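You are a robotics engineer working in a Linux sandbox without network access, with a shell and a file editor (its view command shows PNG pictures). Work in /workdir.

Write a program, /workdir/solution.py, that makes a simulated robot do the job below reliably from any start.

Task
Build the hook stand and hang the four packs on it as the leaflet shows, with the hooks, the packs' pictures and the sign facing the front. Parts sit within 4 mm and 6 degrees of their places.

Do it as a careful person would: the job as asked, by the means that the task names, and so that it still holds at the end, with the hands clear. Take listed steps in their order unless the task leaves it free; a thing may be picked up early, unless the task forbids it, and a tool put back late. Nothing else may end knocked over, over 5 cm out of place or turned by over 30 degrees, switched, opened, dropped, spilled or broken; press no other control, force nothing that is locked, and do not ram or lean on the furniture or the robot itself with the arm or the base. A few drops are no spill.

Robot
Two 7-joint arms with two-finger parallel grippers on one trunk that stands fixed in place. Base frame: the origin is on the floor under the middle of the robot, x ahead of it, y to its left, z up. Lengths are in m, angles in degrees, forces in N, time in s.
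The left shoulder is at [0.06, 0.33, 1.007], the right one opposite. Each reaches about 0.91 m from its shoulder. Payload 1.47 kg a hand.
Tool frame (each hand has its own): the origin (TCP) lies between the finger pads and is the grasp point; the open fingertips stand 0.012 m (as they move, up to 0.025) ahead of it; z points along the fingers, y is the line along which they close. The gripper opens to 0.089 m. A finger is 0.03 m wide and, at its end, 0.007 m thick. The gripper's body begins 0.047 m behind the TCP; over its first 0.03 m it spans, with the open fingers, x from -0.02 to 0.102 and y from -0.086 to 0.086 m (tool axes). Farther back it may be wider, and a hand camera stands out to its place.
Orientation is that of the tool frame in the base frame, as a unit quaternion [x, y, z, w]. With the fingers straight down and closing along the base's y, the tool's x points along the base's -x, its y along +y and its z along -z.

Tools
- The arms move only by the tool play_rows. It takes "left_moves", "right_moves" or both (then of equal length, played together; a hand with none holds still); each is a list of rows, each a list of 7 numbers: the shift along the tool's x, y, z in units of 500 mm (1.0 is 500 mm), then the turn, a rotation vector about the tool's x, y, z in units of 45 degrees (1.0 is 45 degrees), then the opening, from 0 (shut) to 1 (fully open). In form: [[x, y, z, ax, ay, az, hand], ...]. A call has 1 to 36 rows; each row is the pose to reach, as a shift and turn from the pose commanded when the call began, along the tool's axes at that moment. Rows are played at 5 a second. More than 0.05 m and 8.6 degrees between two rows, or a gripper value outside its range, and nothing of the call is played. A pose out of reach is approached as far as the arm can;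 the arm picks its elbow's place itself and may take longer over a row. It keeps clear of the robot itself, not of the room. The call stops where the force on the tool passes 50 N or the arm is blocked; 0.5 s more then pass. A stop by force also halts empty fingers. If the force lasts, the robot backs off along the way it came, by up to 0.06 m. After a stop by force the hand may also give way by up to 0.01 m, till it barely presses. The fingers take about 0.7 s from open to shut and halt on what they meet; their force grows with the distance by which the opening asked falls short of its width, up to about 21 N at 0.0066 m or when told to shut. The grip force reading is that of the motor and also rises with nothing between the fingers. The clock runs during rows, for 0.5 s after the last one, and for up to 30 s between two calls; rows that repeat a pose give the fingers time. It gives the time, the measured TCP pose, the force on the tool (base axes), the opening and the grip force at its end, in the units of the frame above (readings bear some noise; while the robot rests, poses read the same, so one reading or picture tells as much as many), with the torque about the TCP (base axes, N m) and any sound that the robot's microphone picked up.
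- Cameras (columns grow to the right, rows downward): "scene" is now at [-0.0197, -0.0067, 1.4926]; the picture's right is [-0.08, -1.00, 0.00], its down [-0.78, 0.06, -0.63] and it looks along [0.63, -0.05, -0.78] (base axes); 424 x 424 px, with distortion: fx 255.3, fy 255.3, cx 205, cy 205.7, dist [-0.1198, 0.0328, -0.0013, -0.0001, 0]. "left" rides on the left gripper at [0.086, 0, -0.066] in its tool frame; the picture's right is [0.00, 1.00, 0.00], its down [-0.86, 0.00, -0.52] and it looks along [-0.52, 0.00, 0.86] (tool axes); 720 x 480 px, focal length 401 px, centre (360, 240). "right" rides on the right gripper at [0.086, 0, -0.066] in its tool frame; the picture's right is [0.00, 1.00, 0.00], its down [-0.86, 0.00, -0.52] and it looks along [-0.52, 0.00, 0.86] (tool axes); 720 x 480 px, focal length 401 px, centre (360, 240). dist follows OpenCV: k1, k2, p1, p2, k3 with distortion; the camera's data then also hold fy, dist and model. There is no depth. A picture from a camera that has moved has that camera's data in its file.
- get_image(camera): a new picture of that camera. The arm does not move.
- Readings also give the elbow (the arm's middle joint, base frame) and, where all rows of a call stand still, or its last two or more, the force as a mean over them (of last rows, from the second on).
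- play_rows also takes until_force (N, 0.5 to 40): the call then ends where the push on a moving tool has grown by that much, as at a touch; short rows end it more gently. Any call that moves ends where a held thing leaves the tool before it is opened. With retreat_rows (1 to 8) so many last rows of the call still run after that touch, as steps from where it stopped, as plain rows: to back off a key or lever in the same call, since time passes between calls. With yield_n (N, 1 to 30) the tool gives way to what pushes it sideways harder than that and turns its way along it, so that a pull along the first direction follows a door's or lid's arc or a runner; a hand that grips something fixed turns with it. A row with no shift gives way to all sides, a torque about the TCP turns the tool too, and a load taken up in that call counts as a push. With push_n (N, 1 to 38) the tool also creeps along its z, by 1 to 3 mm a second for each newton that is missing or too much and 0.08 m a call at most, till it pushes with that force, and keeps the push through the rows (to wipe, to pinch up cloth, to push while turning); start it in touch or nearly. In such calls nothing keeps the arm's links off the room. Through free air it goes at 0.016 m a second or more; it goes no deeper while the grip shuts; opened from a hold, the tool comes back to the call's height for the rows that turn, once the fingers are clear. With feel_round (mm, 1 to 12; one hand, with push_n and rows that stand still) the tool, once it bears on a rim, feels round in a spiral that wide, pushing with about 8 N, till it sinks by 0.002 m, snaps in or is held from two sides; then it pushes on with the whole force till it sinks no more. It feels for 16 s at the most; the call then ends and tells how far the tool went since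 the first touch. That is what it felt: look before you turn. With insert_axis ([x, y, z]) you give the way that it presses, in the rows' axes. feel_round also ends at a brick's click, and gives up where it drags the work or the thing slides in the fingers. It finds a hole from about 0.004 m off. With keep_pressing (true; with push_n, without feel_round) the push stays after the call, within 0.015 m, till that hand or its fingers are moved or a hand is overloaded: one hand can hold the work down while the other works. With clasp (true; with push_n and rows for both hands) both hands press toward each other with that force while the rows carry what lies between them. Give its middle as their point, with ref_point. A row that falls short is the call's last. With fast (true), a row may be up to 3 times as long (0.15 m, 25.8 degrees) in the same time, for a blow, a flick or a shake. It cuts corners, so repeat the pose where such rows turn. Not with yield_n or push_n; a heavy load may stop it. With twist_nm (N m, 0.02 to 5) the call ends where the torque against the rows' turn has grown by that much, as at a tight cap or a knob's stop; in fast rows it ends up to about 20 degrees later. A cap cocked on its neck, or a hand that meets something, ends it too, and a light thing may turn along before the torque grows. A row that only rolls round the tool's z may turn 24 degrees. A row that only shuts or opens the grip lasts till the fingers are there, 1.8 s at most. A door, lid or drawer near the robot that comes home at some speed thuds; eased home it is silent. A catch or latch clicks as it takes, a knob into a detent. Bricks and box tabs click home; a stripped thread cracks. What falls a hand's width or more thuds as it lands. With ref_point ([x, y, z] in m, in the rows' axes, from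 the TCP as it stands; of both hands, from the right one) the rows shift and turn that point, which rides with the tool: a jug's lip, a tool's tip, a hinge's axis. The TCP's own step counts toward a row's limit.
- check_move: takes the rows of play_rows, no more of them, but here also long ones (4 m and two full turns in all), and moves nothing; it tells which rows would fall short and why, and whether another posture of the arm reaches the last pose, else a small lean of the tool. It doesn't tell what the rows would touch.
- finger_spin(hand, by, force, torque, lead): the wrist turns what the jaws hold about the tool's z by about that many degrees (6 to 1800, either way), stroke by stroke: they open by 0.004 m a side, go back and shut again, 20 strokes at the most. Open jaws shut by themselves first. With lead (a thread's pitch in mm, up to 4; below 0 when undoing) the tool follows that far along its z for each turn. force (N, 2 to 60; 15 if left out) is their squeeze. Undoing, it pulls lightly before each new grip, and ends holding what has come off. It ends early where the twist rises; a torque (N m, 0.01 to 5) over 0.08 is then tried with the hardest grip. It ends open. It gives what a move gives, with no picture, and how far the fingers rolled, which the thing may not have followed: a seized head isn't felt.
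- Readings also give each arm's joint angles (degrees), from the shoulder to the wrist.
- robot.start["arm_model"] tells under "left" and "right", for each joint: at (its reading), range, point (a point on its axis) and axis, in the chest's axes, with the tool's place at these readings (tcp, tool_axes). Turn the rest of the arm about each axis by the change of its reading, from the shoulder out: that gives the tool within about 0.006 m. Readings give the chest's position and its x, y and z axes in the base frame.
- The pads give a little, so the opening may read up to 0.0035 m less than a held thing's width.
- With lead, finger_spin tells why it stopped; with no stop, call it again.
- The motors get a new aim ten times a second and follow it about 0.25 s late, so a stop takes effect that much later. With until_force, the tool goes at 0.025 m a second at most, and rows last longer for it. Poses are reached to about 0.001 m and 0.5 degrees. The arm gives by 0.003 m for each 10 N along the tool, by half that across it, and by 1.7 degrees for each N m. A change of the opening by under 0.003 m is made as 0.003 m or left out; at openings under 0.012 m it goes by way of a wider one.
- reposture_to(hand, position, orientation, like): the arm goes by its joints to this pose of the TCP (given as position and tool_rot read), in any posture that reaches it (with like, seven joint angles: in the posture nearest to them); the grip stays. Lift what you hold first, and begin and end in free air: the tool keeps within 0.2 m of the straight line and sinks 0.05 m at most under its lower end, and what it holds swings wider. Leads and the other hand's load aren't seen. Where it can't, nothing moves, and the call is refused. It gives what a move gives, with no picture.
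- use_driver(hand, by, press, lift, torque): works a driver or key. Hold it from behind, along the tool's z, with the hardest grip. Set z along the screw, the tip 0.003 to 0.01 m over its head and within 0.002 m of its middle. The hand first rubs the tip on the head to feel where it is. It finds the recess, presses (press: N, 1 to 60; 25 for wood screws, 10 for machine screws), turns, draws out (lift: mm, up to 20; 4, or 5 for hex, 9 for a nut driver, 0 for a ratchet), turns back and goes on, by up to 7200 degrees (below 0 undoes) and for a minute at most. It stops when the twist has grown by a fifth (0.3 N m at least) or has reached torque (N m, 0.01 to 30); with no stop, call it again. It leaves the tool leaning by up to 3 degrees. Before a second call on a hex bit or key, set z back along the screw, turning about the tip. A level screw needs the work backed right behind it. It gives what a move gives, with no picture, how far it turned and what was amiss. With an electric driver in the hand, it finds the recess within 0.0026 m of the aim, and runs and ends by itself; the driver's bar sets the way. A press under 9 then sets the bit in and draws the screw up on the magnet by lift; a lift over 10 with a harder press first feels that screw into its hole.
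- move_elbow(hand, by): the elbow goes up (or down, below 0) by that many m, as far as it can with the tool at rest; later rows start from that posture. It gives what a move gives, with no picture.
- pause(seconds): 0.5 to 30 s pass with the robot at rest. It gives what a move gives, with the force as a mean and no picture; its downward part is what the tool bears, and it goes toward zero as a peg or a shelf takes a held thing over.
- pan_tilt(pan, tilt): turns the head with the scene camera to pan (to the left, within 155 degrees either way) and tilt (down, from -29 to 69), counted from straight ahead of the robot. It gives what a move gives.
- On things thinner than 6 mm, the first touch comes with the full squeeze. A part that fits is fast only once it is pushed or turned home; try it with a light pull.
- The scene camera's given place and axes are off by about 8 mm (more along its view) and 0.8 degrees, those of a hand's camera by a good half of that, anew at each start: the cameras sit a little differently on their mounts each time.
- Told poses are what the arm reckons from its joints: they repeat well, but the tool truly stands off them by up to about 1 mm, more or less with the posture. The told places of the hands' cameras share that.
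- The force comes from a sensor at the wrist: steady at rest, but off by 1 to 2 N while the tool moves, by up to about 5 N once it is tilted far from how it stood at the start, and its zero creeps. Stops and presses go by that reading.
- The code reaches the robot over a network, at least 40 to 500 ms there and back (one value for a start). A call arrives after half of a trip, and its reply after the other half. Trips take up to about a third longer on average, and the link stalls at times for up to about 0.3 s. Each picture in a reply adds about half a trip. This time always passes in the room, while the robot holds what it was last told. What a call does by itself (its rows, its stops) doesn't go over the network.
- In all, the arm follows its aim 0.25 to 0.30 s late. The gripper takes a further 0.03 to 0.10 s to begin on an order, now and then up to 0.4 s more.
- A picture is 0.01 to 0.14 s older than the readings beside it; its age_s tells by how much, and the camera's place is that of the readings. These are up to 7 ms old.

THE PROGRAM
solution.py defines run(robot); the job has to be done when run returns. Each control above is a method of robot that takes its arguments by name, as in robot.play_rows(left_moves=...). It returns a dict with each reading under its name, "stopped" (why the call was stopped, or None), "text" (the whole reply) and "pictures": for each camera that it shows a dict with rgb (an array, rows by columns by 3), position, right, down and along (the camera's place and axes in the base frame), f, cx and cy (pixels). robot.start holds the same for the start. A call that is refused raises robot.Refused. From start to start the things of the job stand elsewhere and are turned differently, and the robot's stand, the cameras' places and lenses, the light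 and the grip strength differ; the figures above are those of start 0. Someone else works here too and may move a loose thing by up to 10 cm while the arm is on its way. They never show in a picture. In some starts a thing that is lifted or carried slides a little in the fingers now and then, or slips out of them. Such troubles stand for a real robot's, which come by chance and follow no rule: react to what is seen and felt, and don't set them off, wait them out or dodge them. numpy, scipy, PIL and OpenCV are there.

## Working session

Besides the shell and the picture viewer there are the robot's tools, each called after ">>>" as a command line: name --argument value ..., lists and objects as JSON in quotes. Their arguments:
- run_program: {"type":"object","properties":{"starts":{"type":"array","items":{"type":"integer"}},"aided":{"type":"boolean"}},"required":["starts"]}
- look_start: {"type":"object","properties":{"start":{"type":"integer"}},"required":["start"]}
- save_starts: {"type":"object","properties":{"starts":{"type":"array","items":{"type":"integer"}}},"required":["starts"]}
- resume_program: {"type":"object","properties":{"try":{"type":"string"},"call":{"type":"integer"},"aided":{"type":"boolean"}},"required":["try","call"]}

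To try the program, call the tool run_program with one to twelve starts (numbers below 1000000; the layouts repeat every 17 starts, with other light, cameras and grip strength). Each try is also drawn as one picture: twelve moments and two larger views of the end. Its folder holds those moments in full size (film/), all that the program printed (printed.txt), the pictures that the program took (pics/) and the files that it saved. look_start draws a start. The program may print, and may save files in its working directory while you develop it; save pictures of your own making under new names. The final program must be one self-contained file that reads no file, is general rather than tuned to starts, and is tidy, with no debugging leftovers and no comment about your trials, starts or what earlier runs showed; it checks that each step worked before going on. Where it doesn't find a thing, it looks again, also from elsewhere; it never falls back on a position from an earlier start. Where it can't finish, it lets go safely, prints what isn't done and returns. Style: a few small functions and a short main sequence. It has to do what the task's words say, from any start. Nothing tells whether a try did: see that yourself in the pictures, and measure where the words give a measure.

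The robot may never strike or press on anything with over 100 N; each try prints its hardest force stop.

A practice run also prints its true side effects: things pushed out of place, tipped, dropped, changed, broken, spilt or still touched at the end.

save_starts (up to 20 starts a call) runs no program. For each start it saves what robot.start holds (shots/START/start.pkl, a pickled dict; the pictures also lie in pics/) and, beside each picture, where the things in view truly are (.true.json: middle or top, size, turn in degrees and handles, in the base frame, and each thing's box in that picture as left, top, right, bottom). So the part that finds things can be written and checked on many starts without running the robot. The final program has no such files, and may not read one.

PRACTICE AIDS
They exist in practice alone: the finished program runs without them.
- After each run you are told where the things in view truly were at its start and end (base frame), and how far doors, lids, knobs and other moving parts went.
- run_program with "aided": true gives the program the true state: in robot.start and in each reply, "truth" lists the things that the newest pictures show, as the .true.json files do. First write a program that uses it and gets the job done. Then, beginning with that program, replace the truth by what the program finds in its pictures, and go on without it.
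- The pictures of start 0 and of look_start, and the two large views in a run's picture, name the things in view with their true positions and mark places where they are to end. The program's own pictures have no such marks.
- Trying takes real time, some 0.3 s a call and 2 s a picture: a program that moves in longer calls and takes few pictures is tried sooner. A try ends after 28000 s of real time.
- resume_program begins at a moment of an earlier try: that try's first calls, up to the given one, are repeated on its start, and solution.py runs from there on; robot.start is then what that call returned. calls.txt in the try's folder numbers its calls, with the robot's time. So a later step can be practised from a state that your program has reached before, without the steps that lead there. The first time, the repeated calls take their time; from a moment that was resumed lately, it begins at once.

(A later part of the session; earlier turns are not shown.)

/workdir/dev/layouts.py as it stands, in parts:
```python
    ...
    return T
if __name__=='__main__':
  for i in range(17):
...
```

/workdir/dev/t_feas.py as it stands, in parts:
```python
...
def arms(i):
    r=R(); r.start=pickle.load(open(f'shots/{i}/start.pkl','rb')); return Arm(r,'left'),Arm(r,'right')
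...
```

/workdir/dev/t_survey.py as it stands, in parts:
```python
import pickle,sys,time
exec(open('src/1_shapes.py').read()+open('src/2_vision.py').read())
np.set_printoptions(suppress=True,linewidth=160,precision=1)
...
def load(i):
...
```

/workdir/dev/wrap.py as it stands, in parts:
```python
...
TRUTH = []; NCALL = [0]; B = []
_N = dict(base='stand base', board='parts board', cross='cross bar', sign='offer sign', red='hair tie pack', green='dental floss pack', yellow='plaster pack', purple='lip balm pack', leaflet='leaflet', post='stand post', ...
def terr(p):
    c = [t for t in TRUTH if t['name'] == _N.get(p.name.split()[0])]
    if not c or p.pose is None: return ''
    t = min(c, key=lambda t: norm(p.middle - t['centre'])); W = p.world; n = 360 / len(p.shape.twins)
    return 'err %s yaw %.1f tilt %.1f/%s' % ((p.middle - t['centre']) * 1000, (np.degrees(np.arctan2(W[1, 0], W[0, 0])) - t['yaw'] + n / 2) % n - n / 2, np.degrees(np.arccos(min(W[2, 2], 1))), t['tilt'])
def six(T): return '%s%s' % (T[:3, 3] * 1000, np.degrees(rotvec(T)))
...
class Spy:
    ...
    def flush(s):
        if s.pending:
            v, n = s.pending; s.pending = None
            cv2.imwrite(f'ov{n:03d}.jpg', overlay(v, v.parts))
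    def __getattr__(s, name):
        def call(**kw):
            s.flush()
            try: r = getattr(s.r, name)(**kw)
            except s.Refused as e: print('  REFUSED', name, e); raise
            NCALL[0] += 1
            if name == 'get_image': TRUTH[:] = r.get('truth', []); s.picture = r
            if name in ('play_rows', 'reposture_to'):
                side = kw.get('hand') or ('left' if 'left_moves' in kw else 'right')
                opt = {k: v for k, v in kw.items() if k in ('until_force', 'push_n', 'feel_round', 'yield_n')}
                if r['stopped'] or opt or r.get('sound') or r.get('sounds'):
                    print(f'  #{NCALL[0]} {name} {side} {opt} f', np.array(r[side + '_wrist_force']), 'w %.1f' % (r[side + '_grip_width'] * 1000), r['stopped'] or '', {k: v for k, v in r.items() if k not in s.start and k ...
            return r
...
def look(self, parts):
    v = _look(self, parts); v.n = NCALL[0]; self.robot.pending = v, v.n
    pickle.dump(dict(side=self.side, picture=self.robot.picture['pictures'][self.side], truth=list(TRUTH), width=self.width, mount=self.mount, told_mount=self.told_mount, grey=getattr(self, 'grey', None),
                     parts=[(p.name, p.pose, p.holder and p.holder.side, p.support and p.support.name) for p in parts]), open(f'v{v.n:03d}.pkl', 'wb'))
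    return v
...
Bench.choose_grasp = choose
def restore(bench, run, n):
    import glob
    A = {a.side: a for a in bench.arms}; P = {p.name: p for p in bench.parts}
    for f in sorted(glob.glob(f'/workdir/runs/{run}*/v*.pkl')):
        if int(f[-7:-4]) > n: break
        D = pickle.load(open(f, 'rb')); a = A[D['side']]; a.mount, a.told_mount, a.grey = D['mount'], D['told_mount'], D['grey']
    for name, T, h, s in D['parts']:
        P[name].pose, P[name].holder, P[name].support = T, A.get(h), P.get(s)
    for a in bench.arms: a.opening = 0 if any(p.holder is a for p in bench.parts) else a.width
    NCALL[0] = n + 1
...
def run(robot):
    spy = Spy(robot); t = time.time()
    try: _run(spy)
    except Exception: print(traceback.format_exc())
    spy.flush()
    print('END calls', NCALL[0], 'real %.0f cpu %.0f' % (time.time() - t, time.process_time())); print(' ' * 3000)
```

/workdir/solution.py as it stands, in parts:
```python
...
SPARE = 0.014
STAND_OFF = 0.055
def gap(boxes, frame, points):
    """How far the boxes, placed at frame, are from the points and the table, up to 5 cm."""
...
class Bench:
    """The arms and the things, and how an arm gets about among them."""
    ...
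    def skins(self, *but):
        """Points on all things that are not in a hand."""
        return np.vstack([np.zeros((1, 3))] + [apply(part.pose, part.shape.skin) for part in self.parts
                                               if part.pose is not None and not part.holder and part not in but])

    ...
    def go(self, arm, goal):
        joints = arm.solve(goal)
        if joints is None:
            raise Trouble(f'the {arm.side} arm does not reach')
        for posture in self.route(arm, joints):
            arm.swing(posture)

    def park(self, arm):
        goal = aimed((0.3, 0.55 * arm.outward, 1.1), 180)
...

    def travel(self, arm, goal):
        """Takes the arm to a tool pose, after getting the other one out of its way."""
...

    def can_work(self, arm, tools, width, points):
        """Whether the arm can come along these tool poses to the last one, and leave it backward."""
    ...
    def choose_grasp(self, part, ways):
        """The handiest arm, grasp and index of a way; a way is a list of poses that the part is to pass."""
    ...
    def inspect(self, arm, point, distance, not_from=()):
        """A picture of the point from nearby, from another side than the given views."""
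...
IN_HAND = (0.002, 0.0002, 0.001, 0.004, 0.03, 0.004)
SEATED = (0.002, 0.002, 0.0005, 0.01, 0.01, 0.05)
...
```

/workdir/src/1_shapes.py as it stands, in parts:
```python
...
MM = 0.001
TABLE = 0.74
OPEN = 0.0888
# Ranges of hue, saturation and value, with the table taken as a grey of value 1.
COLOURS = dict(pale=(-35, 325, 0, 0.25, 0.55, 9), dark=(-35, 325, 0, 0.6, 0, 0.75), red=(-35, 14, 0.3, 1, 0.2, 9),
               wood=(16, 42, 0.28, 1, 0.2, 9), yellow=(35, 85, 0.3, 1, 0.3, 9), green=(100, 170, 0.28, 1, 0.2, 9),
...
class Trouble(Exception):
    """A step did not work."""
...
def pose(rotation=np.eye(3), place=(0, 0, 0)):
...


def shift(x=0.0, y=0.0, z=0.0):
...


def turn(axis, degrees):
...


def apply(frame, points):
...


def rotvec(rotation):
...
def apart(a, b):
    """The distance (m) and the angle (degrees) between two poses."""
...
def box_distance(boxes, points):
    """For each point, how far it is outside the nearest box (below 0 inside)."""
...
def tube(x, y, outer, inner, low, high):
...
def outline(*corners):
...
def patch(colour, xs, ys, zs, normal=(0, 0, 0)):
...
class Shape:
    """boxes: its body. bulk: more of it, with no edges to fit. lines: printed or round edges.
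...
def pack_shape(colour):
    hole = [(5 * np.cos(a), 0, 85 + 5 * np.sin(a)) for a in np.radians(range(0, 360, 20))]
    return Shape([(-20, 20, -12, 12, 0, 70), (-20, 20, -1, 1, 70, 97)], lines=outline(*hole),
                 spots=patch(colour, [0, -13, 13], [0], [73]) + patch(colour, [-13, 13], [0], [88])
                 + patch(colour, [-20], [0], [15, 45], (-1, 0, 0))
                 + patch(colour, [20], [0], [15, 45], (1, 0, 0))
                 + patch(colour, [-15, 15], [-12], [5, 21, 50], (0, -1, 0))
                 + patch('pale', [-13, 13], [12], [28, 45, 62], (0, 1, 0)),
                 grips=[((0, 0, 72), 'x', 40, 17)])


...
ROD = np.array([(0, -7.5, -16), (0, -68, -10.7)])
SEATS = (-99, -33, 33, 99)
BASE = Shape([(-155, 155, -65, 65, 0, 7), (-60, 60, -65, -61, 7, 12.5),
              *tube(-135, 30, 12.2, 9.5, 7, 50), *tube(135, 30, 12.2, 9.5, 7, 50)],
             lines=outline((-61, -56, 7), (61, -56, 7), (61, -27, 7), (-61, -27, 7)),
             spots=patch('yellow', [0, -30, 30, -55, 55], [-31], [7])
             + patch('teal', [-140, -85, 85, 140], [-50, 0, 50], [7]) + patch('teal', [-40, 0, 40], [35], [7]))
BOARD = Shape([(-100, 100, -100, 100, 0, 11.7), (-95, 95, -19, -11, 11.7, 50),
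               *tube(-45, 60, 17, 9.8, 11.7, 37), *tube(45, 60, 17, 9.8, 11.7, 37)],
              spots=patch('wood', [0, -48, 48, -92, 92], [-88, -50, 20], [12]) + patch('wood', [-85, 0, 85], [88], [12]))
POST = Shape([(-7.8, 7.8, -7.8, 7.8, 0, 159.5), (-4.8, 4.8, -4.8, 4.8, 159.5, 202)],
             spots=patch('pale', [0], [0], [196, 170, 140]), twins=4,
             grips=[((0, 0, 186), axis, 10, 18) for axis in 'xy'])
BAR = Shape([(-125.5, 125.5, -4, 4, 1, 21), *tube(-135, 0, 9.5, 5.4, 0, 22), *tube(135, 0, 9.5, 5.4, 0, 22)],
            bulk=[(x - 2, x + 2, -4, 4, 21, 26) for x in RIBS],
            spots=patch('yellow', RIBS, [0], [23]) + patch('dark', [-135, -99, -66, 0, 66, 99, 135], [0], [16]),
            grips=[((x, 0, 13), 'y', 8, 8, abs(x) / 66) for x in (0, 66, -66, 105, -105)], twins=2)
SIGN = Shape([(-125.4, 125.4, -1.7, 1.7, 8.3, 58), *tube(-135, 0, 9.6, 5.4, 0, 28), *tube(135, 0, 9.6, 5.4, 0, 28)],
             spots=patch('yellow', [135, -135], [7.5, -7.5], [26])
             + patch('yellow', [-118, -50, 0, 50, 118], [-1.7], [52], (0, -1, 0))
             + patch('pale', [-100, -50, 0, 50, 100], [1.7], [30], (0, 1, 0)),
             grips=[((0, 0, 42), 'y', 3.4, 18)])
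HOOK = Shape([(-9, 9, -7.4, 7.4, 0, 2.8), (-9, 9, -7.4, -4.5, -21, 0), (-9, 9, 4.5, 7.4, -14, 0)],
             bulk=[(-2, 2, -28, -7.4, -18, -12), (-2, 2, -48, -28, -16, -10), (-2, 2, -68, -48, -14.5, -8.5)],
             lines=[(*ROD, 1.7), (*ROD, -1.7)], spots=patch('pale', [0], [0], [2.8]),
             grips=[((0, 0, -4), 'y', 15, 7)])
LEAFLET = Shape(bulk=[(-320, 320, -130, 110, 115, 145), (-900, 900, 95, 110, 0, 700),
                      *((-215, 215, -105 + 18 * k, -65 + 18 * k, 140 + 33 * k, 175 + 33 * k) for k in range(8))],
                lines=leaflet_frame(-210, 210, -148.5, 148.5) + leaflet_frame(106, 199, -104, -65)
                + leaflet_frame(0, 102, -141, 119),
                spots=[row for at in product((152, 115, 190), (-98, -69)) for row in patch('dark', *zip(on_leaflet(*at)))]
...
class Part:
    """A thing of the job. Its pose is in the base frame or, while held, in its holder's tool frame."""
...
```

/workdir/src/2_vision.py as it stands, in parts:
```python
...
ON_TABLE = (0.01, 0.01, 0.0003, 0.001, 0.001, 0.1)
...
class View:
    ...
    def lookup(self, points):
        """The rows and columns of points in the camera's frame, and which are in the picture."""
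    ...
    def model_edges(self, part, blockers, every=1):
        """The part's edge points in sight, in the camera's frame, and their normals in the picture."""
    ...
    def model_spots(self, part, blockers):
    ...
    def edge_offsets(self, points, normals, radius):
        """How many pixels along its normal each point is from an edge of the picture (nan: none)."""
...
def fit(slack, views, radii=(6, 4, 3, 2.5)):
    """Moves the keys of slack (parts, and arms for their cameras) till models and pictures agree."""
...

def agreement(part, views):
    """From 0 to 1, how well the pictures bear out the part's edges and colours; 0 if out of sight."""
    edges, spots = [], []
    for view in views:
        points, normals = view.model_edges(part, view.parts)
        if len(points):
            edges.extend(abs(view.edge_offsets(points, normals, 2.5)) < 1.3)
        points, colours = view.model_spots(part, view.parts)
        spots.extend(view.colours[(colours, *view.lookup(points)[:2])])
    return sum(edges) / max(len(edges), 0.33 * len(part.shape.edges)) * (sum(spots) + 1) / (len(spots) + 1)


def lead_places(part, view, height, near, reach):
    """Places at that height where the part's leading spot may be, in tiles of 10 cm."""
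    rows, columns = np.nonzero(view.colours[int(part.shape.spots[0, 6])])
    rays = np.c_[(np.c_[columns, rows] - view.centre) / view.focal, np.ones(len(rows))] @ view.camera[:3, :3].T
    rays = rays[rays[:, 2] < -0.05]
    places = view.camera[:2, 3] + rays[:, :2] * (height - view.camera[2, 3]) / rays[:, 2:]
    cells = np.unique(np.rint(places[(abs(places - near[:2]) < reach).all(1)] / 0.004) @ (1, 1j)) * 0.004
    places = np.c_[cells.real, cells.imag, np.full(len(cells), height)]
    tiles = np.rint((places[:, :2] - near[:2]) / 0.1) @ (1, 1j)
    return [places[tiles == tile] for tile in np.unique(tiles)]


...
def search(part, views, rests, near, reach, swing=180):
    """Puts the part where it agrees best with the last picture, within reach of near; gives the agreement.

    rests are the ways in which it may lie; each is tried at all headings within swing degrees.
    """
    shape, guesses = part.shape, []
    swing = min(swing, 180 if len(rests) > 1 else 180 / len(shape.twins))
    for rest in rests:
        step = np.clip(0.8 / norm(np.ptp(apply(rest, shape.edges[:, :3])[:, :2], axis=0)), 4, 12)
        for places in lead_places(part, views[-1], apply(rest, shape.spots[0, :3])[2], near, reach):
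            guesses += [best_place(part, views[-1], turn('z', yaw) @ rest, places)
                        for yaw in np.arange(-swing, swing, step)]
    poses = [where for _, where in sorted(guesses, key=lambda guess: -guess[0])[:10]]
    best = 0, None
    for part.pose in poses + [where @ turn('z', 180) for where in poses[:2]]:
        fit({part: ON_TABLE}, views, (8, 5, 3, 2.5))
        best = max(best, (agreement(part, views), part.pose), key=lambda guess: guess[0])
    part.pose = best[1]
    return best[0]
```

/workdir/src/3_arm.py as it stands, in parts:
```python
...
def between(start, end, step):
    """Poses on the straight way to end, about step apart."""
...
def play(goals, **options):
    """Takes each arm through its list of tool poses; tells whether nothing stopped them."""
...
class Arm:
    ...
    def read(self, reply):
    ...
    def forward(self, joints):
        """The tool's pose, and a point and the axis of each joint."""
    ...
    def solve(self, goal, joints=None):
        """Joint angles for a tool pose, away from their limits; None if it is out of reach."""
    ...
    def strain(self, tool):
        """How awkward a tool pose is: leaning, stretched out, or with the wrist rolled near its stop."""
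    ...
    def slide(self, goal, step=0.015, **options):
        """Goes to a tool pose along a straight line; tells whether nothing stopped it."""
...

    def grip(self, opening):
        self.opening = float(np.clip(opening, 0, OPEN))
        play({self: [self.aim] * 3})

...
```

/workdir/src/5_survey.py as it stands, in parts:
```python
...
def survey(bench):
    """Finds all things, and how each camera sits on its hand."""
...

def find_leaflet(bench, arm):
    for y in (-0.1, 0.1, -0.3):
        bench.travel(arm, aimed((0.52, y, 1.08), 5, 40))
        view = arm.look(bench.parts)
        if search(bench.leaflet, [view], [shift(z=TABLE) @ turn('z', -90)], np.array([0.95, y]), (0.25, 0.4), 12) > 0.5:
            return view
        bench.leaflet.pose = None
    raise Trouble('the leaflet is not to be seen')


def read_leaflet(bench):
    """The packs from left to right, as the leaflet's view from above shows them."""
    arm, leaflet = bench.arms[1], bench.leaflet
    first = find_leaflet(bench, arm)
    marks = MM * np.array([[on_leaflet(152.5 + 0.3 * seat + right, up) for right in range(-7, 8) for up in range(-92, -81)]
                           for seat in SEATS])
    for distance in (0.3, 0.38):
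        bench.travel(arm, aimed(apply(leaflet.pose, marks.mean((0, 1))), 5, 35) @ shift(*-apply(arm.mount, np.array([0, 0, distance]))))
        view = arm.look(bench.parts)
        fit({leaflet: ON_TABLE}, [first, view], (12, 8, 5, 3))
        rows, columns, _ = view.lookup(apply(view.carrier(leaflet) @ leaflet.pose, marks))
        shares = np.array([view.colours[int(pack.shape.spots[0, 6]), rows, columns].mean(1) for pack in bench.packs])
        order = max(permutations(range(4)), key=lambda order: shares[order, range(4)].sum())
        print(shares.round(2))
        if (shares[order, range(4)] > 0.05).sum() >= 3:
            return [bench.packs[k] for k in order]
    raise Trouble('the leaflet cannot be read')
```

View /workdir/tmp/a.png

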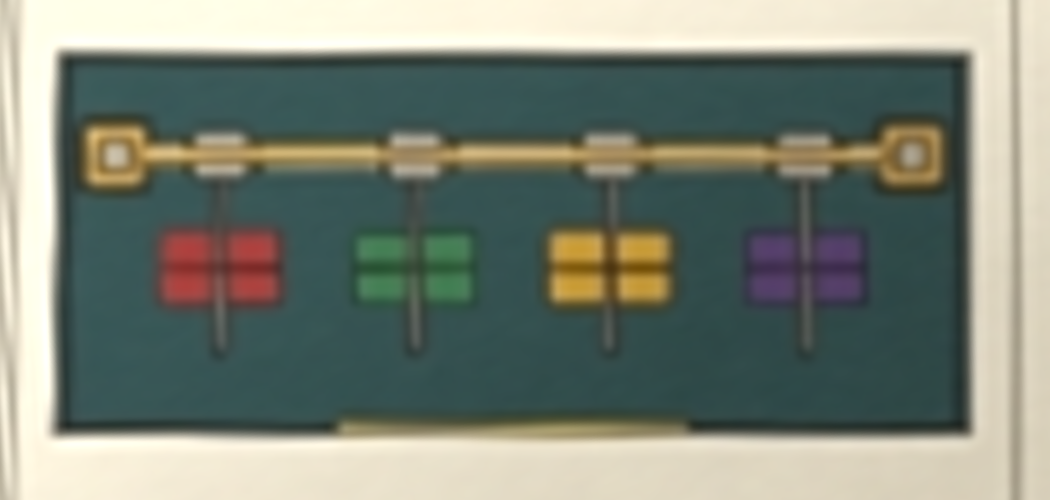

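```bash
cd /workdir && python3 - <<'E'
s=open('src/1_shapes.py').read()
a=s.index("RIBS ="); b=s.index("LEAFLET = ")
s=s[:a]+'''SEATS = (-99, -33, 33, 99)
RIBS = (21, -21, 45, -45, 87, -87, 111, -111)
ROD = np.array([(0, -7.5, -16), (0, -68, -10.7)])
BASE = Shape([(-155, 155, -64.8, 64.8, 0, 7.4), (-60, 60, -64.8, -61, 7.4, 12.5),
              *tube(-135, 30, 12.2, 9.5, 7.4, 50), *tube(135, 30, 12.2, 9.5, 7.4, 50)],
             lines=outline((-60, -55, 7.6), (60, -55, 7.6), (60, -27, 7.6), (-60, -27, 7.6)),
             spots=patch('yellow', [0, -30, 30, -55, 55], [-31], [8])
             + patch('teal', [-140, -85, 85, 140], [-50, 0, 50], [8]) + patch('teal', [-40, 0, 40], [35], [8]),
             grips=[((x, 30, 40), axis, 25, 12) for x in (135, -135) for axis in 'xy'])
BOARD = Shape([(-100, 100, -100, 100, 0, 11.7), (-95, 95, -19, -11, 11.7, 50),
               *tube(-45, 60, 17, 9.8, 11.7, 37), *tube(45, 60, 17, 9.8, 11.7, 37)],
              spots=patch('wood', [0, -48, 48, -92, 92], [-88, -50, 20], [12]) + patch('wood', [-85, 0, 85], [88], [12]))
POST = Shape([(-7.8, 7.8, -7.8, 7.8, 0, 159.5), (-4.8, 4.8, -4.8, 4.8, 159.5, 202)],
             spots=patch('pale', [0], [0], [196, 170, 140]), twins=4,
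             grips=[((0, 0, 186), axis, 10, 18) for axis in 'xy'])
BAR = Shape([(-125.5, 125.5, -4, 4, 1, 21), *tube(-135, 0, 9.5, 5.4, 0, 22), *tube(135, 0, 9.5, 5.4, 0, 22),
             *((x - 1.5, x + 1.5, -4, 4, 21, 25.4) for x in RIBS)],
            spots=patch('yellow', RIBS, [0], [23.5]) + patch('dark', [-135, -99, -66, 0, 66, 99, 135], [0], [16]),
            grips=[((x, 0, 13), 'y', 8, 8, abs(x) / 300) for x in (0, 66, -66, 105, -105)], twins=2)
SIGN = Shape([(-125.4, 125.4, -1.7, 1.7, 8.3, 58), *tube(-135, 0, 9.6, 5.4, 0, 28), *tube(135, 0, 9.6, 5.4, 0, 28)],
             spots=patch('yellow', [135, -135], [7.5, -7.5], [26])
             + patch('yellow', [-118, -50, 0, 50, 118], [-1.7], [52], (0, -1, 0))
             + patch('pale', [-100, -50, 0, 50, 100], [1.7], [30], (0, 1, 0)),
             grips=[((x, 0, 42), 'y', 3.4, 18, abs(x) / 300) for x in (0, 55, -55, 100, -100)])
HOOK = Shape([(-9, 9, -7.4, 7.4, 0, 2.8), (-9, 9, -7.4, -4.5, -20, 0), (-9, 9, 4.5, 7.4, -20, 0)],
             bulk=[(-2, 2, -28, -7.4, -18, -12), (-2, 2, -48, -28, -16, -10), (-2, 2, -68, -48, -14.5, -8.5)],
             lines=[(*ROD, 1.7), (*ROD, -1.7)], spots=patch('pale', [0], [0], [2.8]),
             grips=[((0, 0, -4), 'y', 15, 7)])
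'''+s[b:]
s=s.replace("grips=[((0, 0, 72), 'x', 40, 17)])","grips=[((0, 0, 72), 'x', 40, 14)])")
s+='''
    def misfit(self, where):
        """How far its farthest point is from where it would be at that pose."""
        return min(norm(apply(self.world, self.shape.skin) - apply(where @ twin, self.shape.skin), axis=1).max()
                   for twin in self.shape.twins)
'''
open('src/1_shapes.py','w').write(s)

s=open('src/2_vision.py').read()
s=s.replace("FIXED = ","SEATED = (0.001, 0.001, 0.0004, 0.01, 0.01, 0.02)\nIN_HAND = (0.0007, 0.0002, 0.0015, 0.004, 0.04, 0.004)\nFIXED = ")
a=s.index("def agreement"); b=s.index("def lead_places")
s=s[:a]+'''def agreement(part, views, share=0.1):
    """From 0 to 1, how well the pictures bear out the part's colours and at least that share of its edges."""
    edges, spots = [], []
    for view in views:
        points, normals = view.model_edges(part, view.parts)
        if len(points):
            edges.extend(abs(view.edge_offsets(points, normals, 2.5)) < np.maximum(1.3, 0.5 * MM * view.focal / points[:, 2]))
        points, colours = view.model_spots(part, view.parts)
        spots.extend(view.colours[(colours, *view.lookup(points)[:2])])
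    return sum(edges) / max(len(edges), share * len(part.shape.edges)) * (sum(spots) + 2) / (len(spots) + 2)


'''+s[b:]
s=s.replace("(agreement(part, views), part.pose)","(agreement(part, views, 0.33), part.pose)")
open('src/2_vision.py','w').write(s)
s=open('src/1_shapes.py').read()
s=s.replace("COLOURS = dict(pale=(-35, 325, 0, 0.25, 0.55, 9),","COLOURS = dict(pale=(-35, 325, 0, 0.25, 0.3, 9),")
open('src/1_shapes.py','w').write(s)
s=open('src/5_survey.py').read()
a=s.index("    stock = "); b=s.index("def find_leaflet")
s=s[:a]+'''    stock = [shift(x, 0.06, 0.012) for x in (0.045, -0.045)] \\
        + [shift(x, -0.015, 0.05) @ turn('x', 2) for x in (0.072, 0.024, -0.024, -0.072)]
    for part, place in zip(bench.posts + bench.hooks, stock):
        part.pose, part.support = bench.board.pose @ place, bench.board


'''+s[b:]
s=s.replace("        print(shares.round(2))\n","")
open('src/5_survey.py','w').write(s)
E
cat > src/6_skills.py <<'E'


# ---------------------------------------------------------------- taking and putting

SEEN = 0.45


class Seat:
    """Where a part goes. where() gives the pose in which to let go of it, from its supports as last seen.

    out: the way (mm) till it is free of them. press: how far to push past. sag: how it settles once let go.
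    """

    def __init__(self, where, out, supports=(), press=0.002, sag=np.eye(4)):
        self.where, self.supports, self.press, self.sag = where, supports, press, sag
        self.depth, self.axis = norm(out) * MM, np.array(out) / norm(out)

    def at(self, out):
        return self.where() @ shift(*self.axis * out)


def refit(part, views):
    """Brings the part's pose up to date; tells whether the pictures show it there."""
    before = part.pose
    for radii in ((6, 4, 3, 2.5), (16, 10, 6, 4, 3)):
        fit({part: IN_HAND if part.holder else SEATED if part.support else ON_TABLE}, views, radii)
        if agreement(part, views) > SEEN:
            return True
        part.pose = before
    return False


def check_load(bench, arm, part, grasp):
    """Sees how the part sits in the fingers, where it may have slid; gives the picture."""
    view = arm.look(bench.parts)
    if abs(arm.width - grasp.width) > max(0.0015, 0.12 * grasp.width):
        raise Trouble(f'the {part.name} is not in the fingers')
    if not refit(part, [view]):
        raise Trouble(f'the {part.name} has slid in the fingers')
    return view


def reach_for(bench, arm, part, grasp):
    """Shuts the fingers on the part, after a look at whether it is still there."""
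    arm.grip(grasp.width + SPARE)
    bench.travel(arm, part.pose @ grasp.entry @ shift(z=-STAND_OFF))
    if not refit(part, [arm.look(bench.parts)]):
        raise Trouble(f'the {part.name} is not where it was')
    arm.slide(part.pose @ grasp.entry @ shift(z=0.01 - STAND_OFF))
    if not arm.slide(part.pose @ grasp.entry, until_force=5):
        arm.back_off()
        raise Trouble(f'the fingers met something on their way to the {part.name}')
    arm.grip(0)


def take(bench, arm, part, grasp):
    reach_for(bench, arm, part, grasp)
    off = inv(arm.tool) @ part.pose @ grasp.entry
    part.pose = shift(off[0, 3], 0, off[2, 3]) @ turn('y', np.degrees(rotvec(off)[1])) @ inv(grasp.tool)
    part.holder, part.support = arm, None
    arm.slide(shift(z=0.05) @ arm.aim, until_force=10)
    check_load(bench, arm, part, grasp)


def let_go(arm, part):
    part.pose, part.holder = part.world, None
    arm.grip(arm.width + 0.011)
    arm.back_off()


def put(bench, arm, part, grasp, seat, twin):
    """Lines the part up by sight and eases it home; where it catches, it is drawn back and tried a little aside."""
    def tool(out, aside=(0, 0)):
        return seat.at(out) @ shift(*aside) @ twin @ inv(part.pose)

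    def line_up():
        view = check_load(bench, arm, part, grasp)
        for support in seat.supports:
            refit(support, [view])

    bench.travel(arm, tool(seat.depth + 0.025))
    line_up()
    for aside in 0.8 * MM * np.array([(0, 0), (0, 0), (0, 1), (0, -1), (1, 0), (-1, 0)]):
        arm.slide(tool(seat.depth + 0.004), until_force=10)
        line_up()
        arm.slide(tool(seat.depth + 0.002, aside))
        arm.slide(tool(-seat.press, aside), step=0.003, until_force=5)
        check_load(bench, arm, part, grasp)
        if part.misfit(seat.at(0)) < 0.0035:
            break
    else:
        raise Trouble(f'the {part.name} does not go home')
    let_go(arm, part)
    part.pose, part.support = part.pose @ seat.sag, next(iter(seat.supports), None)
    if not refit(part, [arm.look(bench.parts)]):
        raise Trouble(f'the {part.name} did not stay in its place')


def carry(bench, part, seats):
    ends = list(product(seats, part.shape.twins))
    arm, grasp, index = bench.choose_grasp(part, [[seat.at(out) @ twin for out in (seat.depth + 0.025, 0)]
                                                  for seat, twin in ends])
    for support in ends[index][0].supports:
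        if support in bench.posts:
            views = []
            for _ in range(2):
                views.append(bench.inspect(arm, apply(support.pose, np.array([0, 0, 0.19])), 0.17, views))
            refit(support, views)
    take(bench, arm, part, grasp)
    put(bench, arm, part, grasp, *ends[index])


def place(bench, part, seats):
    for _ in range(3):
        try:
            return carry(bench, part, seats)
        except Trouble as trouble:
            print('trying again:', trouble)
            if part.holder or part.support:
                raise
            arm = bench.arms[int(part.middle[1] < 0)]
            arm.grip(OPEN)
            view = bench.inspect(arm, part.middle, 0.35)
            if search(part, [view], [shift(z=TABLE)], part.middle, 0.3) < SEEN:
                raise
    raise Trouble(f'the {part.name} is not in its place')


# ---------------------------------------------------------------- the stand

def heading(direction):
    return turn('z', np.degrees(np.arctan2(direction[1], direction[0])))


def in_socket(bench, x):
    return Seat(lambda: bench.base.pose @ shift(x, 0.03, 0.008), (0, 0, 42), [bench.base])


def on_pins(bench, height):
    def where():
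        a, b = sorted((apply(post.pose, np.array([0, 0, 0.2])) for post in bench.posts),
                      key=lambda pin: pin @ bench.base.pose[:3, 0])
        return shift(*(a + b)[:2] / 2, TABLE + height * MM) @ heading(b - a)
    return Seat(where, (0, 0, 210 - height), bench.posts)


def on_bar(bench, x):
    def where():
        bar = max((bench.bar.pose @ twin for twin in BAR.twins), key=lambda bar: bar[:3, 0] @ bench.base.pose[:3, 0])
        return shift(*apply(bar, np.array([x, 0, 21]) * MM)) @ heading(bar[:3, 0])
    return Seat(where, (0, 0, 20), [bench.bar], sag=turn('x', 2.7))


def on_hook(bench, hook):
    def where():
        return shift(*apply(hook.pose, ROD.mean(0) * MM) - (0, 0, 0.085)) @ heading(bench.base.pose[:3, 0])
    return Seat(where, (0, -32, 1.3), [hook], press=0, sag=shift(z=-0.003))


def on_table(where):
    return Seat(lambda: where, (0, 0, 10), press=0.001)


def free_places(bench, part, keep_out):
    """The nearest few places on the table where the part can stand and be taken again."""
    points = np.vstack([bench.skins(part, bench.leaflet), keep_out]) * (1, 1, 0) + (0, 0, TABLE + 0.11)
    points = np.unique(np.round(points / 0.008), axis=0) * 0.008
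    middle = bench.leaflet.pose[:3, 3]
    places = [shift(x, middle[1] + y, TABLE) @ way for x in np.arange(bench.nearest, middle[0] - 0.2, 0.02)
              for y in np.arange(-0.6, 0.61, 0.03)
              for way in (heading(part.pose[:3, 0]), *(turn('z', yaw) for yaw in (0, 90, 180, -90)))]
    found = []
    for where in sorted(places, key=lambda where: apart(where, part.pose) @ np.array([1, 0.001])):
        corners = apply(where, part.shape.skin[::7])
        if corners[:, 0].min() > bench.nearest - 0.015 and abs(corners[:, 1] - middle[1]).max() < 0.63 \
                and min(norm(where[:2, 3] - arm.points[0, :2]) for arm in bench.arms) < 0.66 \
                and all(apart(where, other)[0] > 0.04 for other in found) \
                and gap(part.shape.boxes, shift(z=0.1) @ where, points) > 0.04:
            found.append(where)
            if len(found) == 3:
                break
    return [on_table(where) for where in found]


def towed(start, x, goal):
    """The base's poses while its socket at x is drawn straight to the goal and its other end trails."""
    socket, tail = np.array([x, 0.03, 0]), np.array([-x, 0, 0])
    way = [start]
    for point in np.linspace(apply(start, socket), (*goal[:2], TABLE), 9)[1:]:
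        way.append(shift(*point) @ heading(point - apply(way[-1], tail)) @ heading(socket - tail).T @ shift(*-socket))
    return way


def remoteness(bench, where):
    """How far out of easy reach the stand would be there: the left arm builds it, the right one fills it."""
    return sum(max(norm((apply(where, np.array([x, y, 0])) - arm.points[0])[:2]) - 0.68, 0)
               for arm, half, y in zip(bench.arms, (0.12, 0.1), (0.03, -0.04)) for x in (half, -half))


def tow_grasp(bench, x, way, points):
    options = [(grasp.cost + arm.strain(way[0] @ grasp.tool) + arm.strain(way[-1] @ grasp.tool), arm, grasp)
               for arm, grasp in product(bench.arms, BASE.grasps)
               if grasp.tool[0, 3] * x > 0 and grasp.tool[2, 2] < -0.6 and not grasp.cost]
    for _, arm, grasp in sorted(options, key=lambda option: option[0])[:12]:
        if all(bench.can_work(arm, [where @ grasp.tool for where in way[::step]], grasp.width + SPARE, points)
               for step in (2, -2)):
            return arm, grasp
    return None


def tow_plans(start):
    """Ways to walk the base to other places by one socket after the other; each leg is a socket's x and a way."""
    for back, aside, yaw, x in product(np.arange(0, 0.26, 0.03), np.arange(-0.12, 0.13, 0.04), (0, 20, -20, 40, -40), (0.135, -0.135)):
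        goal = shift(-back, aside) @ start @ turn('z', yaw)
        first, second = apply(goal, np.array([(x, 0.03, 0), (-x, 0.03, 0)]))
        for targets in ([first], [first, second], [(first + apply(start, np.array([x, 0.03, 0]))) / 2, second, first]):
            legs = []
            for socket, target in zip((x, -x, x), targets):
                legs.append((socket, towed(legs[-1][1][-1] if legs else start, socket, target)))
            yield legs


def in_the_way(part, legs, margin):
    points = apply(part.pose, part.shape.skin[::5]) * (1, 1, 0) + (0, 0, TABLE)
    gaps = [box_distance(BASE.boxes[:1], apply(inv(where), points)).min() for _, way in legs for where in way[::2]]
    return min(gaps) < min(0.02, gaps[0] - 0.003) or gaps[-1] < margin


def plan_towing(bench):
    """The legs that bring the base within reach with least ado, and the things to be set aside for them."""
    best = remoteness(bench, bench.base.pose), [], []
    plans = [(remoteness(bench, legs[-1][1][-1]) + sum(0.015 + 0.1 * apart(way[0], way[-1])[0] for _, way in legs), legs)
             for legs in tow_plans(bench.base.pose)]
    for cost, legs in sorted(plans, key=lambda plan: plan[0]):
        if cost < best[0] and not in_the_way(bench.board, legs, 0.03):
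            things = [part for part in (bench.sign, bench.bar, *bench.packs) if in_the_way(part, legs, 0.04)]
            if cost + 0.03 * len(things) < best[0]:
                points = bench.skins(bench.base, *things)
                if all(tow_grasp(bench, *leg, points) for leg in legs):
                    best = cost + 0.03 * len(things), legs, things
    return best[1:]


def tow(bench, x, goal):
    base = bench.base
    arm, grasp = tow_grasp(bench, x, towed(base.pose, x, goal), bench.skins(base))
    reach_for(bench, arm, base, grasp)
    held = inv(base.pose) @ arm.aim
    way = [where @ held for where in towed(base.pose, x, goal)]
    play({arm: [tool for a, b in zip(way, way[1:]) for tool in between(a, b, 0.01)]}, until_force=25)
    base.pose = arm.tool @ inv(held)
    base.pose = shift(*base.pose[:2, 3], TABLE) @ heading(base.pose[:3, 0])
    let_go(arm, base)
    arm.grip(OPEN)
    view = bench.inspect(arm, base.middle, 0.36)
    before = base.pose
    if search(base, [view], [shift(z=TABLE)], base.middle, 0.2) < SEEN:
        raise Trouble('the base is not to be seen')
    print('  TOWED off', six(inv(before) @ base.pose), terr(base))


def bring_base(bench):
    """Draws the base nearer if the arms could not build on it where it is."""
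    legs, things = plan_towing(bench)
    print('TOW', [(x, way[-1][:2, 3] * 1000, round(np.degrees(np.arctan2(way[-1][1, 0], way[-1][0, 0])))) for x, way in legs], [p.name for p in things])
    for part in things:
        swept = np.vstack([apply(where, BASE.skin) for _, way in legs for where in way[::2]])
        place(bench, part, free_places(bench, part, swept))
    for x, way in legs:
        tow(bench, x, apply(way[-1], np.array([x, 0.03, 0])))


def run(robot):
    bench = Bench(robot)
    survey(bench)
    bench.nearest = min(part.middle[0] for part in bench.parts[:-1])
    packs = read_leaflet(bench)
    bring_base(bench)
    for post, x in zip(bench.posts, (0.135, -0.135)):
        place(bench, post, [in_socket(bench, x)])
    place(bench, bench.bar, [on_pins(bench, 168)])
    for hook, x in zip(bench.hooks, SEATS):
        place(bench, hook, [on_bar(bench, x)])
    for pack, hook in zip(packs, bench.hooks):
        place(bench, pack, [on_hook(bench, hook)])
    place(bench, bench.sign, [on_pins(bench, 190)])
    for arm in bench.arms:
        bench.park(arm)
E
python3 - <<'E'
s=open('/workdir/src/3_arm.py').read()
s=s.replace("    def grip(self","    def back_off(self):\n        self.slide(self.aim @ shift(z=-STAND_OFF))\n\n    def grip(self")
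open('/workdir/src/3_arm.py','w').write(s)
s=open('/workdir/dev/wrap.py').read()
s=s.replace("def restore(","""_refit = refit
def refit(p, views, *a, **k):
    o = p.world; ok = _refit(p, views, *a, **k)
    print(f'  v{views[-1].n} fit', p.name + '*' * bool(p.holder), 'moved', six(inv(o) @ p.world), 'agree %.2f' % agreement(p, views), terr(p), '' if ok else 'UNSEEN')
    return ok
_misfit = Part.misfit
def misfit(self, where):
    r = _misfit(self, where); print('  misfit', self.name, '%.1f' % (r * 1000), (inv(where) @ self.world)[:3, 3] * 1000); return r
Part.misfit = misfit
def report(robot):
    robot.pan_tilt(pan=0, tilt=45); T = robot.get_image(camera='scene').get('truth')
    if not T: return
    get = lambda n: [t for t in T if t['name'] == n]
    b = get('stand base')[0]; posts = get('stand post'); Bp = shift(*b['centre'][:2], TABLE) @ turn('z', b['yaw'])
    if len(posts) == 2:
        d = np.subtract(posts[0]['centre'], posts[1]['centre']); d *= np.sign(d @ Bp[:3, 0])
        if abs(norm(d) - .27) < .005: Bp = shift(*b['centre'][:2], TABLE) @ heading(d)
    want = [('stand post', (x, 30, 109), 90) for x in (-135, 135)] + [('cross bar', (0, 30, 181), 180)] + [('display hook', (x, -.5, 180.5), 360) for x in SEATS] + [(_N[c], (x, -8, 136), 360) for c, x in zip(('red', 'green', 'yellow', 'purple'), SEATS)] + [('offer sign', (0, 30, 219), 360)]
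    out = []; good = True
    for n, w, m in want:
        if not get(n): out.append(n + ' ?'); good = False; continue
        t = min(get(n), key=lambda t: norm(apply(inv(Bp), np.array(t['centre'])) * 1000 - w)); e = apply(inv(Bp), np.array(t['centre'])) * 1000 - w; y = (t['yaw'] - b['yaw'] + m / 2) % m - m / 2
        good &= norm(e) < 3.5 and np.hypot(y, t['tilt']) < 5.5
        out.append('%s %.0f,%.0f,%.0f/%.0f/%d' % (n.split()[-1], *e + 0., y, t['tilt']))
    print('RESULT', 'OK' if good else 'BAD', ' '.join(out).replace('-0', '0'))
def restore(""")
s=s.replace("    spy.flush()\n    print('END","    spy.flush(); report(robot)\n    print('END")
s=s.replace("r['stopped'] or '', {k: v for k, v in r.items() if k not in s.start and k != 'truth' and 'allow' not in k} or ''","'T', np.array(r[side + '_ft_torque']) * 100, (r['stopped'] or '')[:90], {k: v for k, v in r.items() if k not in s.start and k != 'truth' and 'allow' not in k and 'stopped' not in k} or ''")
open('/workdir/dev/wrap.py','w').write(s)
E
cat > dev/mk.sh <<'E'
cd /workdir && cat src/[1-9]*.py dev/wrap.py > solution.py && python3 -c "import solution"
E
sh dev/mk.sh
```

```text
(no output)
```

```bash
cd /workdir && cat > dev/dry.py <<'E'
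import pickle,sys,time,glob,os
exec(''.join(open(f).read() for f in sorted(glob.glob('/workdir/src/[1-9]*.py'))))
np.set_printoptions(suppress=True,precision=0,linewidth=200)
N={'base':'stand base','board':'parts board','cross bar':'cross bar','sign':'offer sign','red pack':'hair tie pack','green pack':'dental floss pack','yellow pack':'plaster pack','purple pack':'lip balm pack','leaflet':'leaflet'}
def truth(i):
    if i<9:
        T={t['name']:t for r in pickle.load(open(f'/workdir/runs/007_start{i}/survey.pkl','rb')) for t in r['truth']}
    else:
        d=[d for d in sorted(glob.glob(f'/workdir/runs/*_start{i}')) if glob.glob(d+'/v0*.pkl')][0]
        T={t['name']:t for f in sorted(glob.glob(d+'/v*.pkl'))[:10] for t in pickle.load(open(f,'rb'))['truth']}
    return {k:shift(*T[v]['centre'][:2],TABLE)@turn('z',T[v]['yaw']) for k,v in N.items()}
class R: Refused=ValueError
LOG=[]
def swing(s,q): s.joints=q; s.tool=s.aim=s.forward(q)[0]; LOG.append('.')
Arm.swing=swing
def play(goals,**o):
    for a,g in goals.items():
        q=a.solve(g[-1],a.joints)
        if q is None: LOG.append('UNREACH')
        else: a.joints=q
        a.tool=a.aim=g[-1]; a.width=max(a.opening,W[0])
    return True
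W=[0]
Arm.look=lambda s,p:type('V',(),dict(camera=s.tool@s.mount))
refit=lambda *a,**k:True; search=lambda *a,**k:1; six=terr=lambda *a:''
_reach=reach_for
def reach_for(b,a,p,g):
    W[0]=g.width; T=p.pose@g.entry; LOG.append(' %s:%s%.0f'%(p.name.split()[0][:4],a.side[0],np.degrees(np.arccos(min(-T[2,2],1))))+('@%.0f'%(g.tool[0,3]*1000) if p.shape in(BAR,SIGN) else '')); _reach(b,a,p,g)
def survey(b):
    B[:]=[b]
    for p in b.parts: p.pose=TR.get(p.name)
    for p,T in zip(b.posts+b.hooks,[shift(x,.06,.012) for x in(.045,-.045)]+[shift(x,-.015,.05)@turn('x',2) for x in(.072,.024,-.024,-.072)]): p.pose,p.support=b.board.pose@T,b.board
read_leaflet=lambda b:[b.packs[k] for k in(0,2,1,3)]
B=[]; _p=print
def print(*a):
    if 'TOWED' not in a[0]: _p(*a)
if __name__=='__main__':
  for i in map(int,sys.argv[1:]):
    r=R(); r.start=pickle.load(open(f'/workdir/shots/{i}/start.pkl','rb')); TR=truth(i); t=time.time(); LOG.clear()
    try: run(r)
    except Exception as e: LOG.append(' FAIL '+repr(e))
    _p(i,''.join(LOG),'%.0fs'%(time.time()-t),'remote %.3f'%remoteness(B[0],B[0].base.pose),flush=True)
E
(OMP_NUM_THREADS=1 python3 dev/dry.py 0 1 2 3 4 > tmp/d1 2>&1 & OMP_NUM_THREADS=1 python3 dev/dry.py 5 6 7 8 9 > tmp/d2 2>&1; wait; cat tmp/d1 tmp/d2)
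```

```text
TOW [(0.135, array([709., -20.]), 125), (-0.135, array([662., -53.]), 103)] ['cross bar']
trying again: no grasp takes the red pack to its place
trying again: no grasp takes the red pack to its place
trying again: no grasp takes the red pack to its place
0  cros:r0@-0..... base:r20... base:r20.. post:l10.... post:l40......... cros:r0@-0..... hook:r10....... hook:l20..... hook:l20...... hook:l10......... FAIL Trouble('the red pack is not in its place') 37s remote 0.163
TOW [(-0.135, array([572., 117.]), -37)] ['sign', 'cross bar']
trying again: no grasp takes the cross bar to its place
trying again: no grasp takes the cross bar to its place
trying again: no grasp takes the cross bar to its place
1  sign:r0@-0.... cros:r0@-0..... base:l0... post:l20... post:l0........ FAIL Trouble('the cross bar is not in its place') 28s remote 0.000
TOW [(0.135, array([617.,   8.]), -124), (-0.135, array([574.,  17.]), -106)] ['cross bar']
2  cros:l0@-0... base:r0... base:l10... post:l20... post:l20........ cros:l0@-0.... hook:l10...... hook:l10...... hook:l10...... hook:l10...... red:r10..... gree:r20...... yell:r0....... purp:r0........... sign:r10@1...... 21s remote 0.000
TOW [(0.135, array([546.,  54.]), 120)] ['sign', 'cross bar']
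3  sign:r0@-0..... cros:l0@-0..... base:l10.. post:l20.. post:l30...... cros:l0@-0... hook:l10.... hook:l2.... hook:l10.... hook:l10.. red:r0...... gree:r0..... yell:r10....... purp:r0.......... sign:r0@-0.... 65s remote 0.000
TOW [(0.135, array([682., -56.]), 122), (-0.135, array([592., -66.]), 85), (0.135, array([543., -61.]), 105)] ['cross bar']
4  cros:r0@-0..... base:r20... base:r10.. base:l0.... post:l0.. post:l20........ cros:r0@-0...... hook:r10...... hook:l10.... hook:l2.... hook:l2..... red:r0..... gree:r0...... yell:r10...... purp:r10.......... sign:r0@-0....... 24s remote 0.026
TOW [(-0.135, array([ 676., -115.]), 70), (0.135, array([634., -97.]), 88), (-0.135, array([562., -90.]), 60)] ['sign', 'cross bar']
5  sign:l0@-0... cros:r0@-0..... base:r10.... base:l20... base:r0... post:l20.... post:l20......... cros:r0@-0..... hook:l10..... hook:l10..... hook:l2..... hook:l2..... red:r10.... gree:r0.... yell:r0..... purp:r10........ sign:r10@-1....... 22s remote 0.000
TOW [(-0.135, array([594., -66.]), 55)] ['cross bar']
trying again: no grasp takes the purple pack to its place
trying again: no grasp takes the purple pack to its place
trying again: no grasp takes the purple pack to its place
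6  cros:r0@-0..... base:r0.... post:l10... post:l10........ cros:r0@-0... hook:r10...... hook:l2..... hook:l2..... hook:l2.... red:r0.... gree:r0...... yell:r10....... FAIL Trouble('the purple pack is not in its place') 21s remote 0.023
TOW [(0.135, array([514.,  -1.]), -178)] ['sign', 'cross bar']
7  sign:r0@-0..... cros:l0@-0..... base:r10.... post:l0... post:l20....... cros:l0@-0.... hook:l10.... hook:l2.... hook:l2.... hook:l2.... red:r0..... gree:r0...... yell:r0..... purp:r10........... sign:r0@-0.... 20s remote 0.000
TOW [(0.135, array([663., 131.]), 108), (-0.135, array([607., 125.]), 85), (0.135, array([529., 125.]), 116)] ['sign', 'cross bar']
trying again: no grasp takes the cross bar to its place
trying again: no grasp takes the cross bar to its place
trying again: no grasp takes the cross bar to its place
8  sign:r0@-0......... FAIL Trouble('the cross bar is not in its place') 11s remote 0.364
TOW [] []
9  post:l0... post:l10....... cros:l10@-108.... hook:l10...... hook:l2...... hook:l2..... hook:l2...... red:r0.... gree:r0..... yell:l20....... purp:r0......... sign:l0@-0...... 33s remote 0.000
```

```bash
cd /workdir && python3 - <<'E'
s=open('dev/dry.py').read()
s=s.replace("if __name__","""def draw(b,i):
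    im=np.full((300,560,3),235,'u1'); L=b.leaflet.pose[:3,3]; px=lambda P:np.int32(np.c_[280-(P[:,1]-L[1])*400,290-(P[:,0]-.3)*400])
    cv2.polylines(im,[px(np.array([(L[0]-.61,L[1]-.7),(L[0]-.61,L[1]+.7)])),px(np.array([(L[0],L[1]-.31),(L[0]-.12,L[1]-.31),(L[0]-.12,L[1]+.31),(L[0],L[1]+.31)]))],False,(0,0,0))
    for a in b.arms: cv2.circle(im,tuple(map(int,px(a.points[:1])[0])),int(.68*400),(200,200,200))
    C=dict(base=(160,130,0),board=(70,130,200),cross=(0,0,0),sign=(0,180,255),red=(0,0,255),green=(0,160,0),yellow=(0,220,220),purple=(200,0,140),post=(90,90,90),hook=(90,90,90))
    for p in b.parts[:-1]:
        c=C[p.name.split()[0]]
        for u in px(apply(p.world,p.shape.skin)): cv2.circle(im,tuple(map(int,u)),1,c,-1)
    for p in b.parts[:8]: cv2.polylines(im,[cv2.convexHull(px(apply(TR[p.name],p.shape.skin)))],True,C[p.name.split()[0]])
    cv2.putText(im,str(i),(5,20),0,.7,(0,0,0),2); cv2.imwrite(f'/workdir/tmp/dry{i}.png',im)
if __name__""")
s+="    draw(B[0],i)\n"
s=s.replace("if 'TOWED' not in a[0]: _p(*a)","if 'trying' in a[0] and os.environ.get('STOP','1')=='1': raise ValueError(a[1])\n    if 'TOWED' not in a[0]: _p(*a)")
open('dev/dry.py','w').write(s)
E
cat > dev/dry.sh <<'E'
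cd /workdir; rm -f tmp/a.png tmp/dd*; echo "$@" | tr ' ' '\n' | OMP_NUM_THREADS=1 xargs -P2 -I{} sh -c 'python3 dev/dry.py {} > tmp/dd{} 2>&1'
for i in "$@"; do cat tmp/dd$i; done
python3 -c "
import cv2,sys,numpy as np
T=[cv2.imread(f'tmp/dry{i}.png') for i in sys.argv[1:]]; w=2 if len(T)<5 else 3
while len(T)%w: T.append(T[0]*0)
cv2.imwrite('tmp/a.png',np.vstack([np.hstack(T[i:i+w]) for i in range(0,len(T),w)]))" "$@"
E
sh dev/dry.sh 0 1 3 5 6 8 >/dev/null
```

```text
(no output)
```

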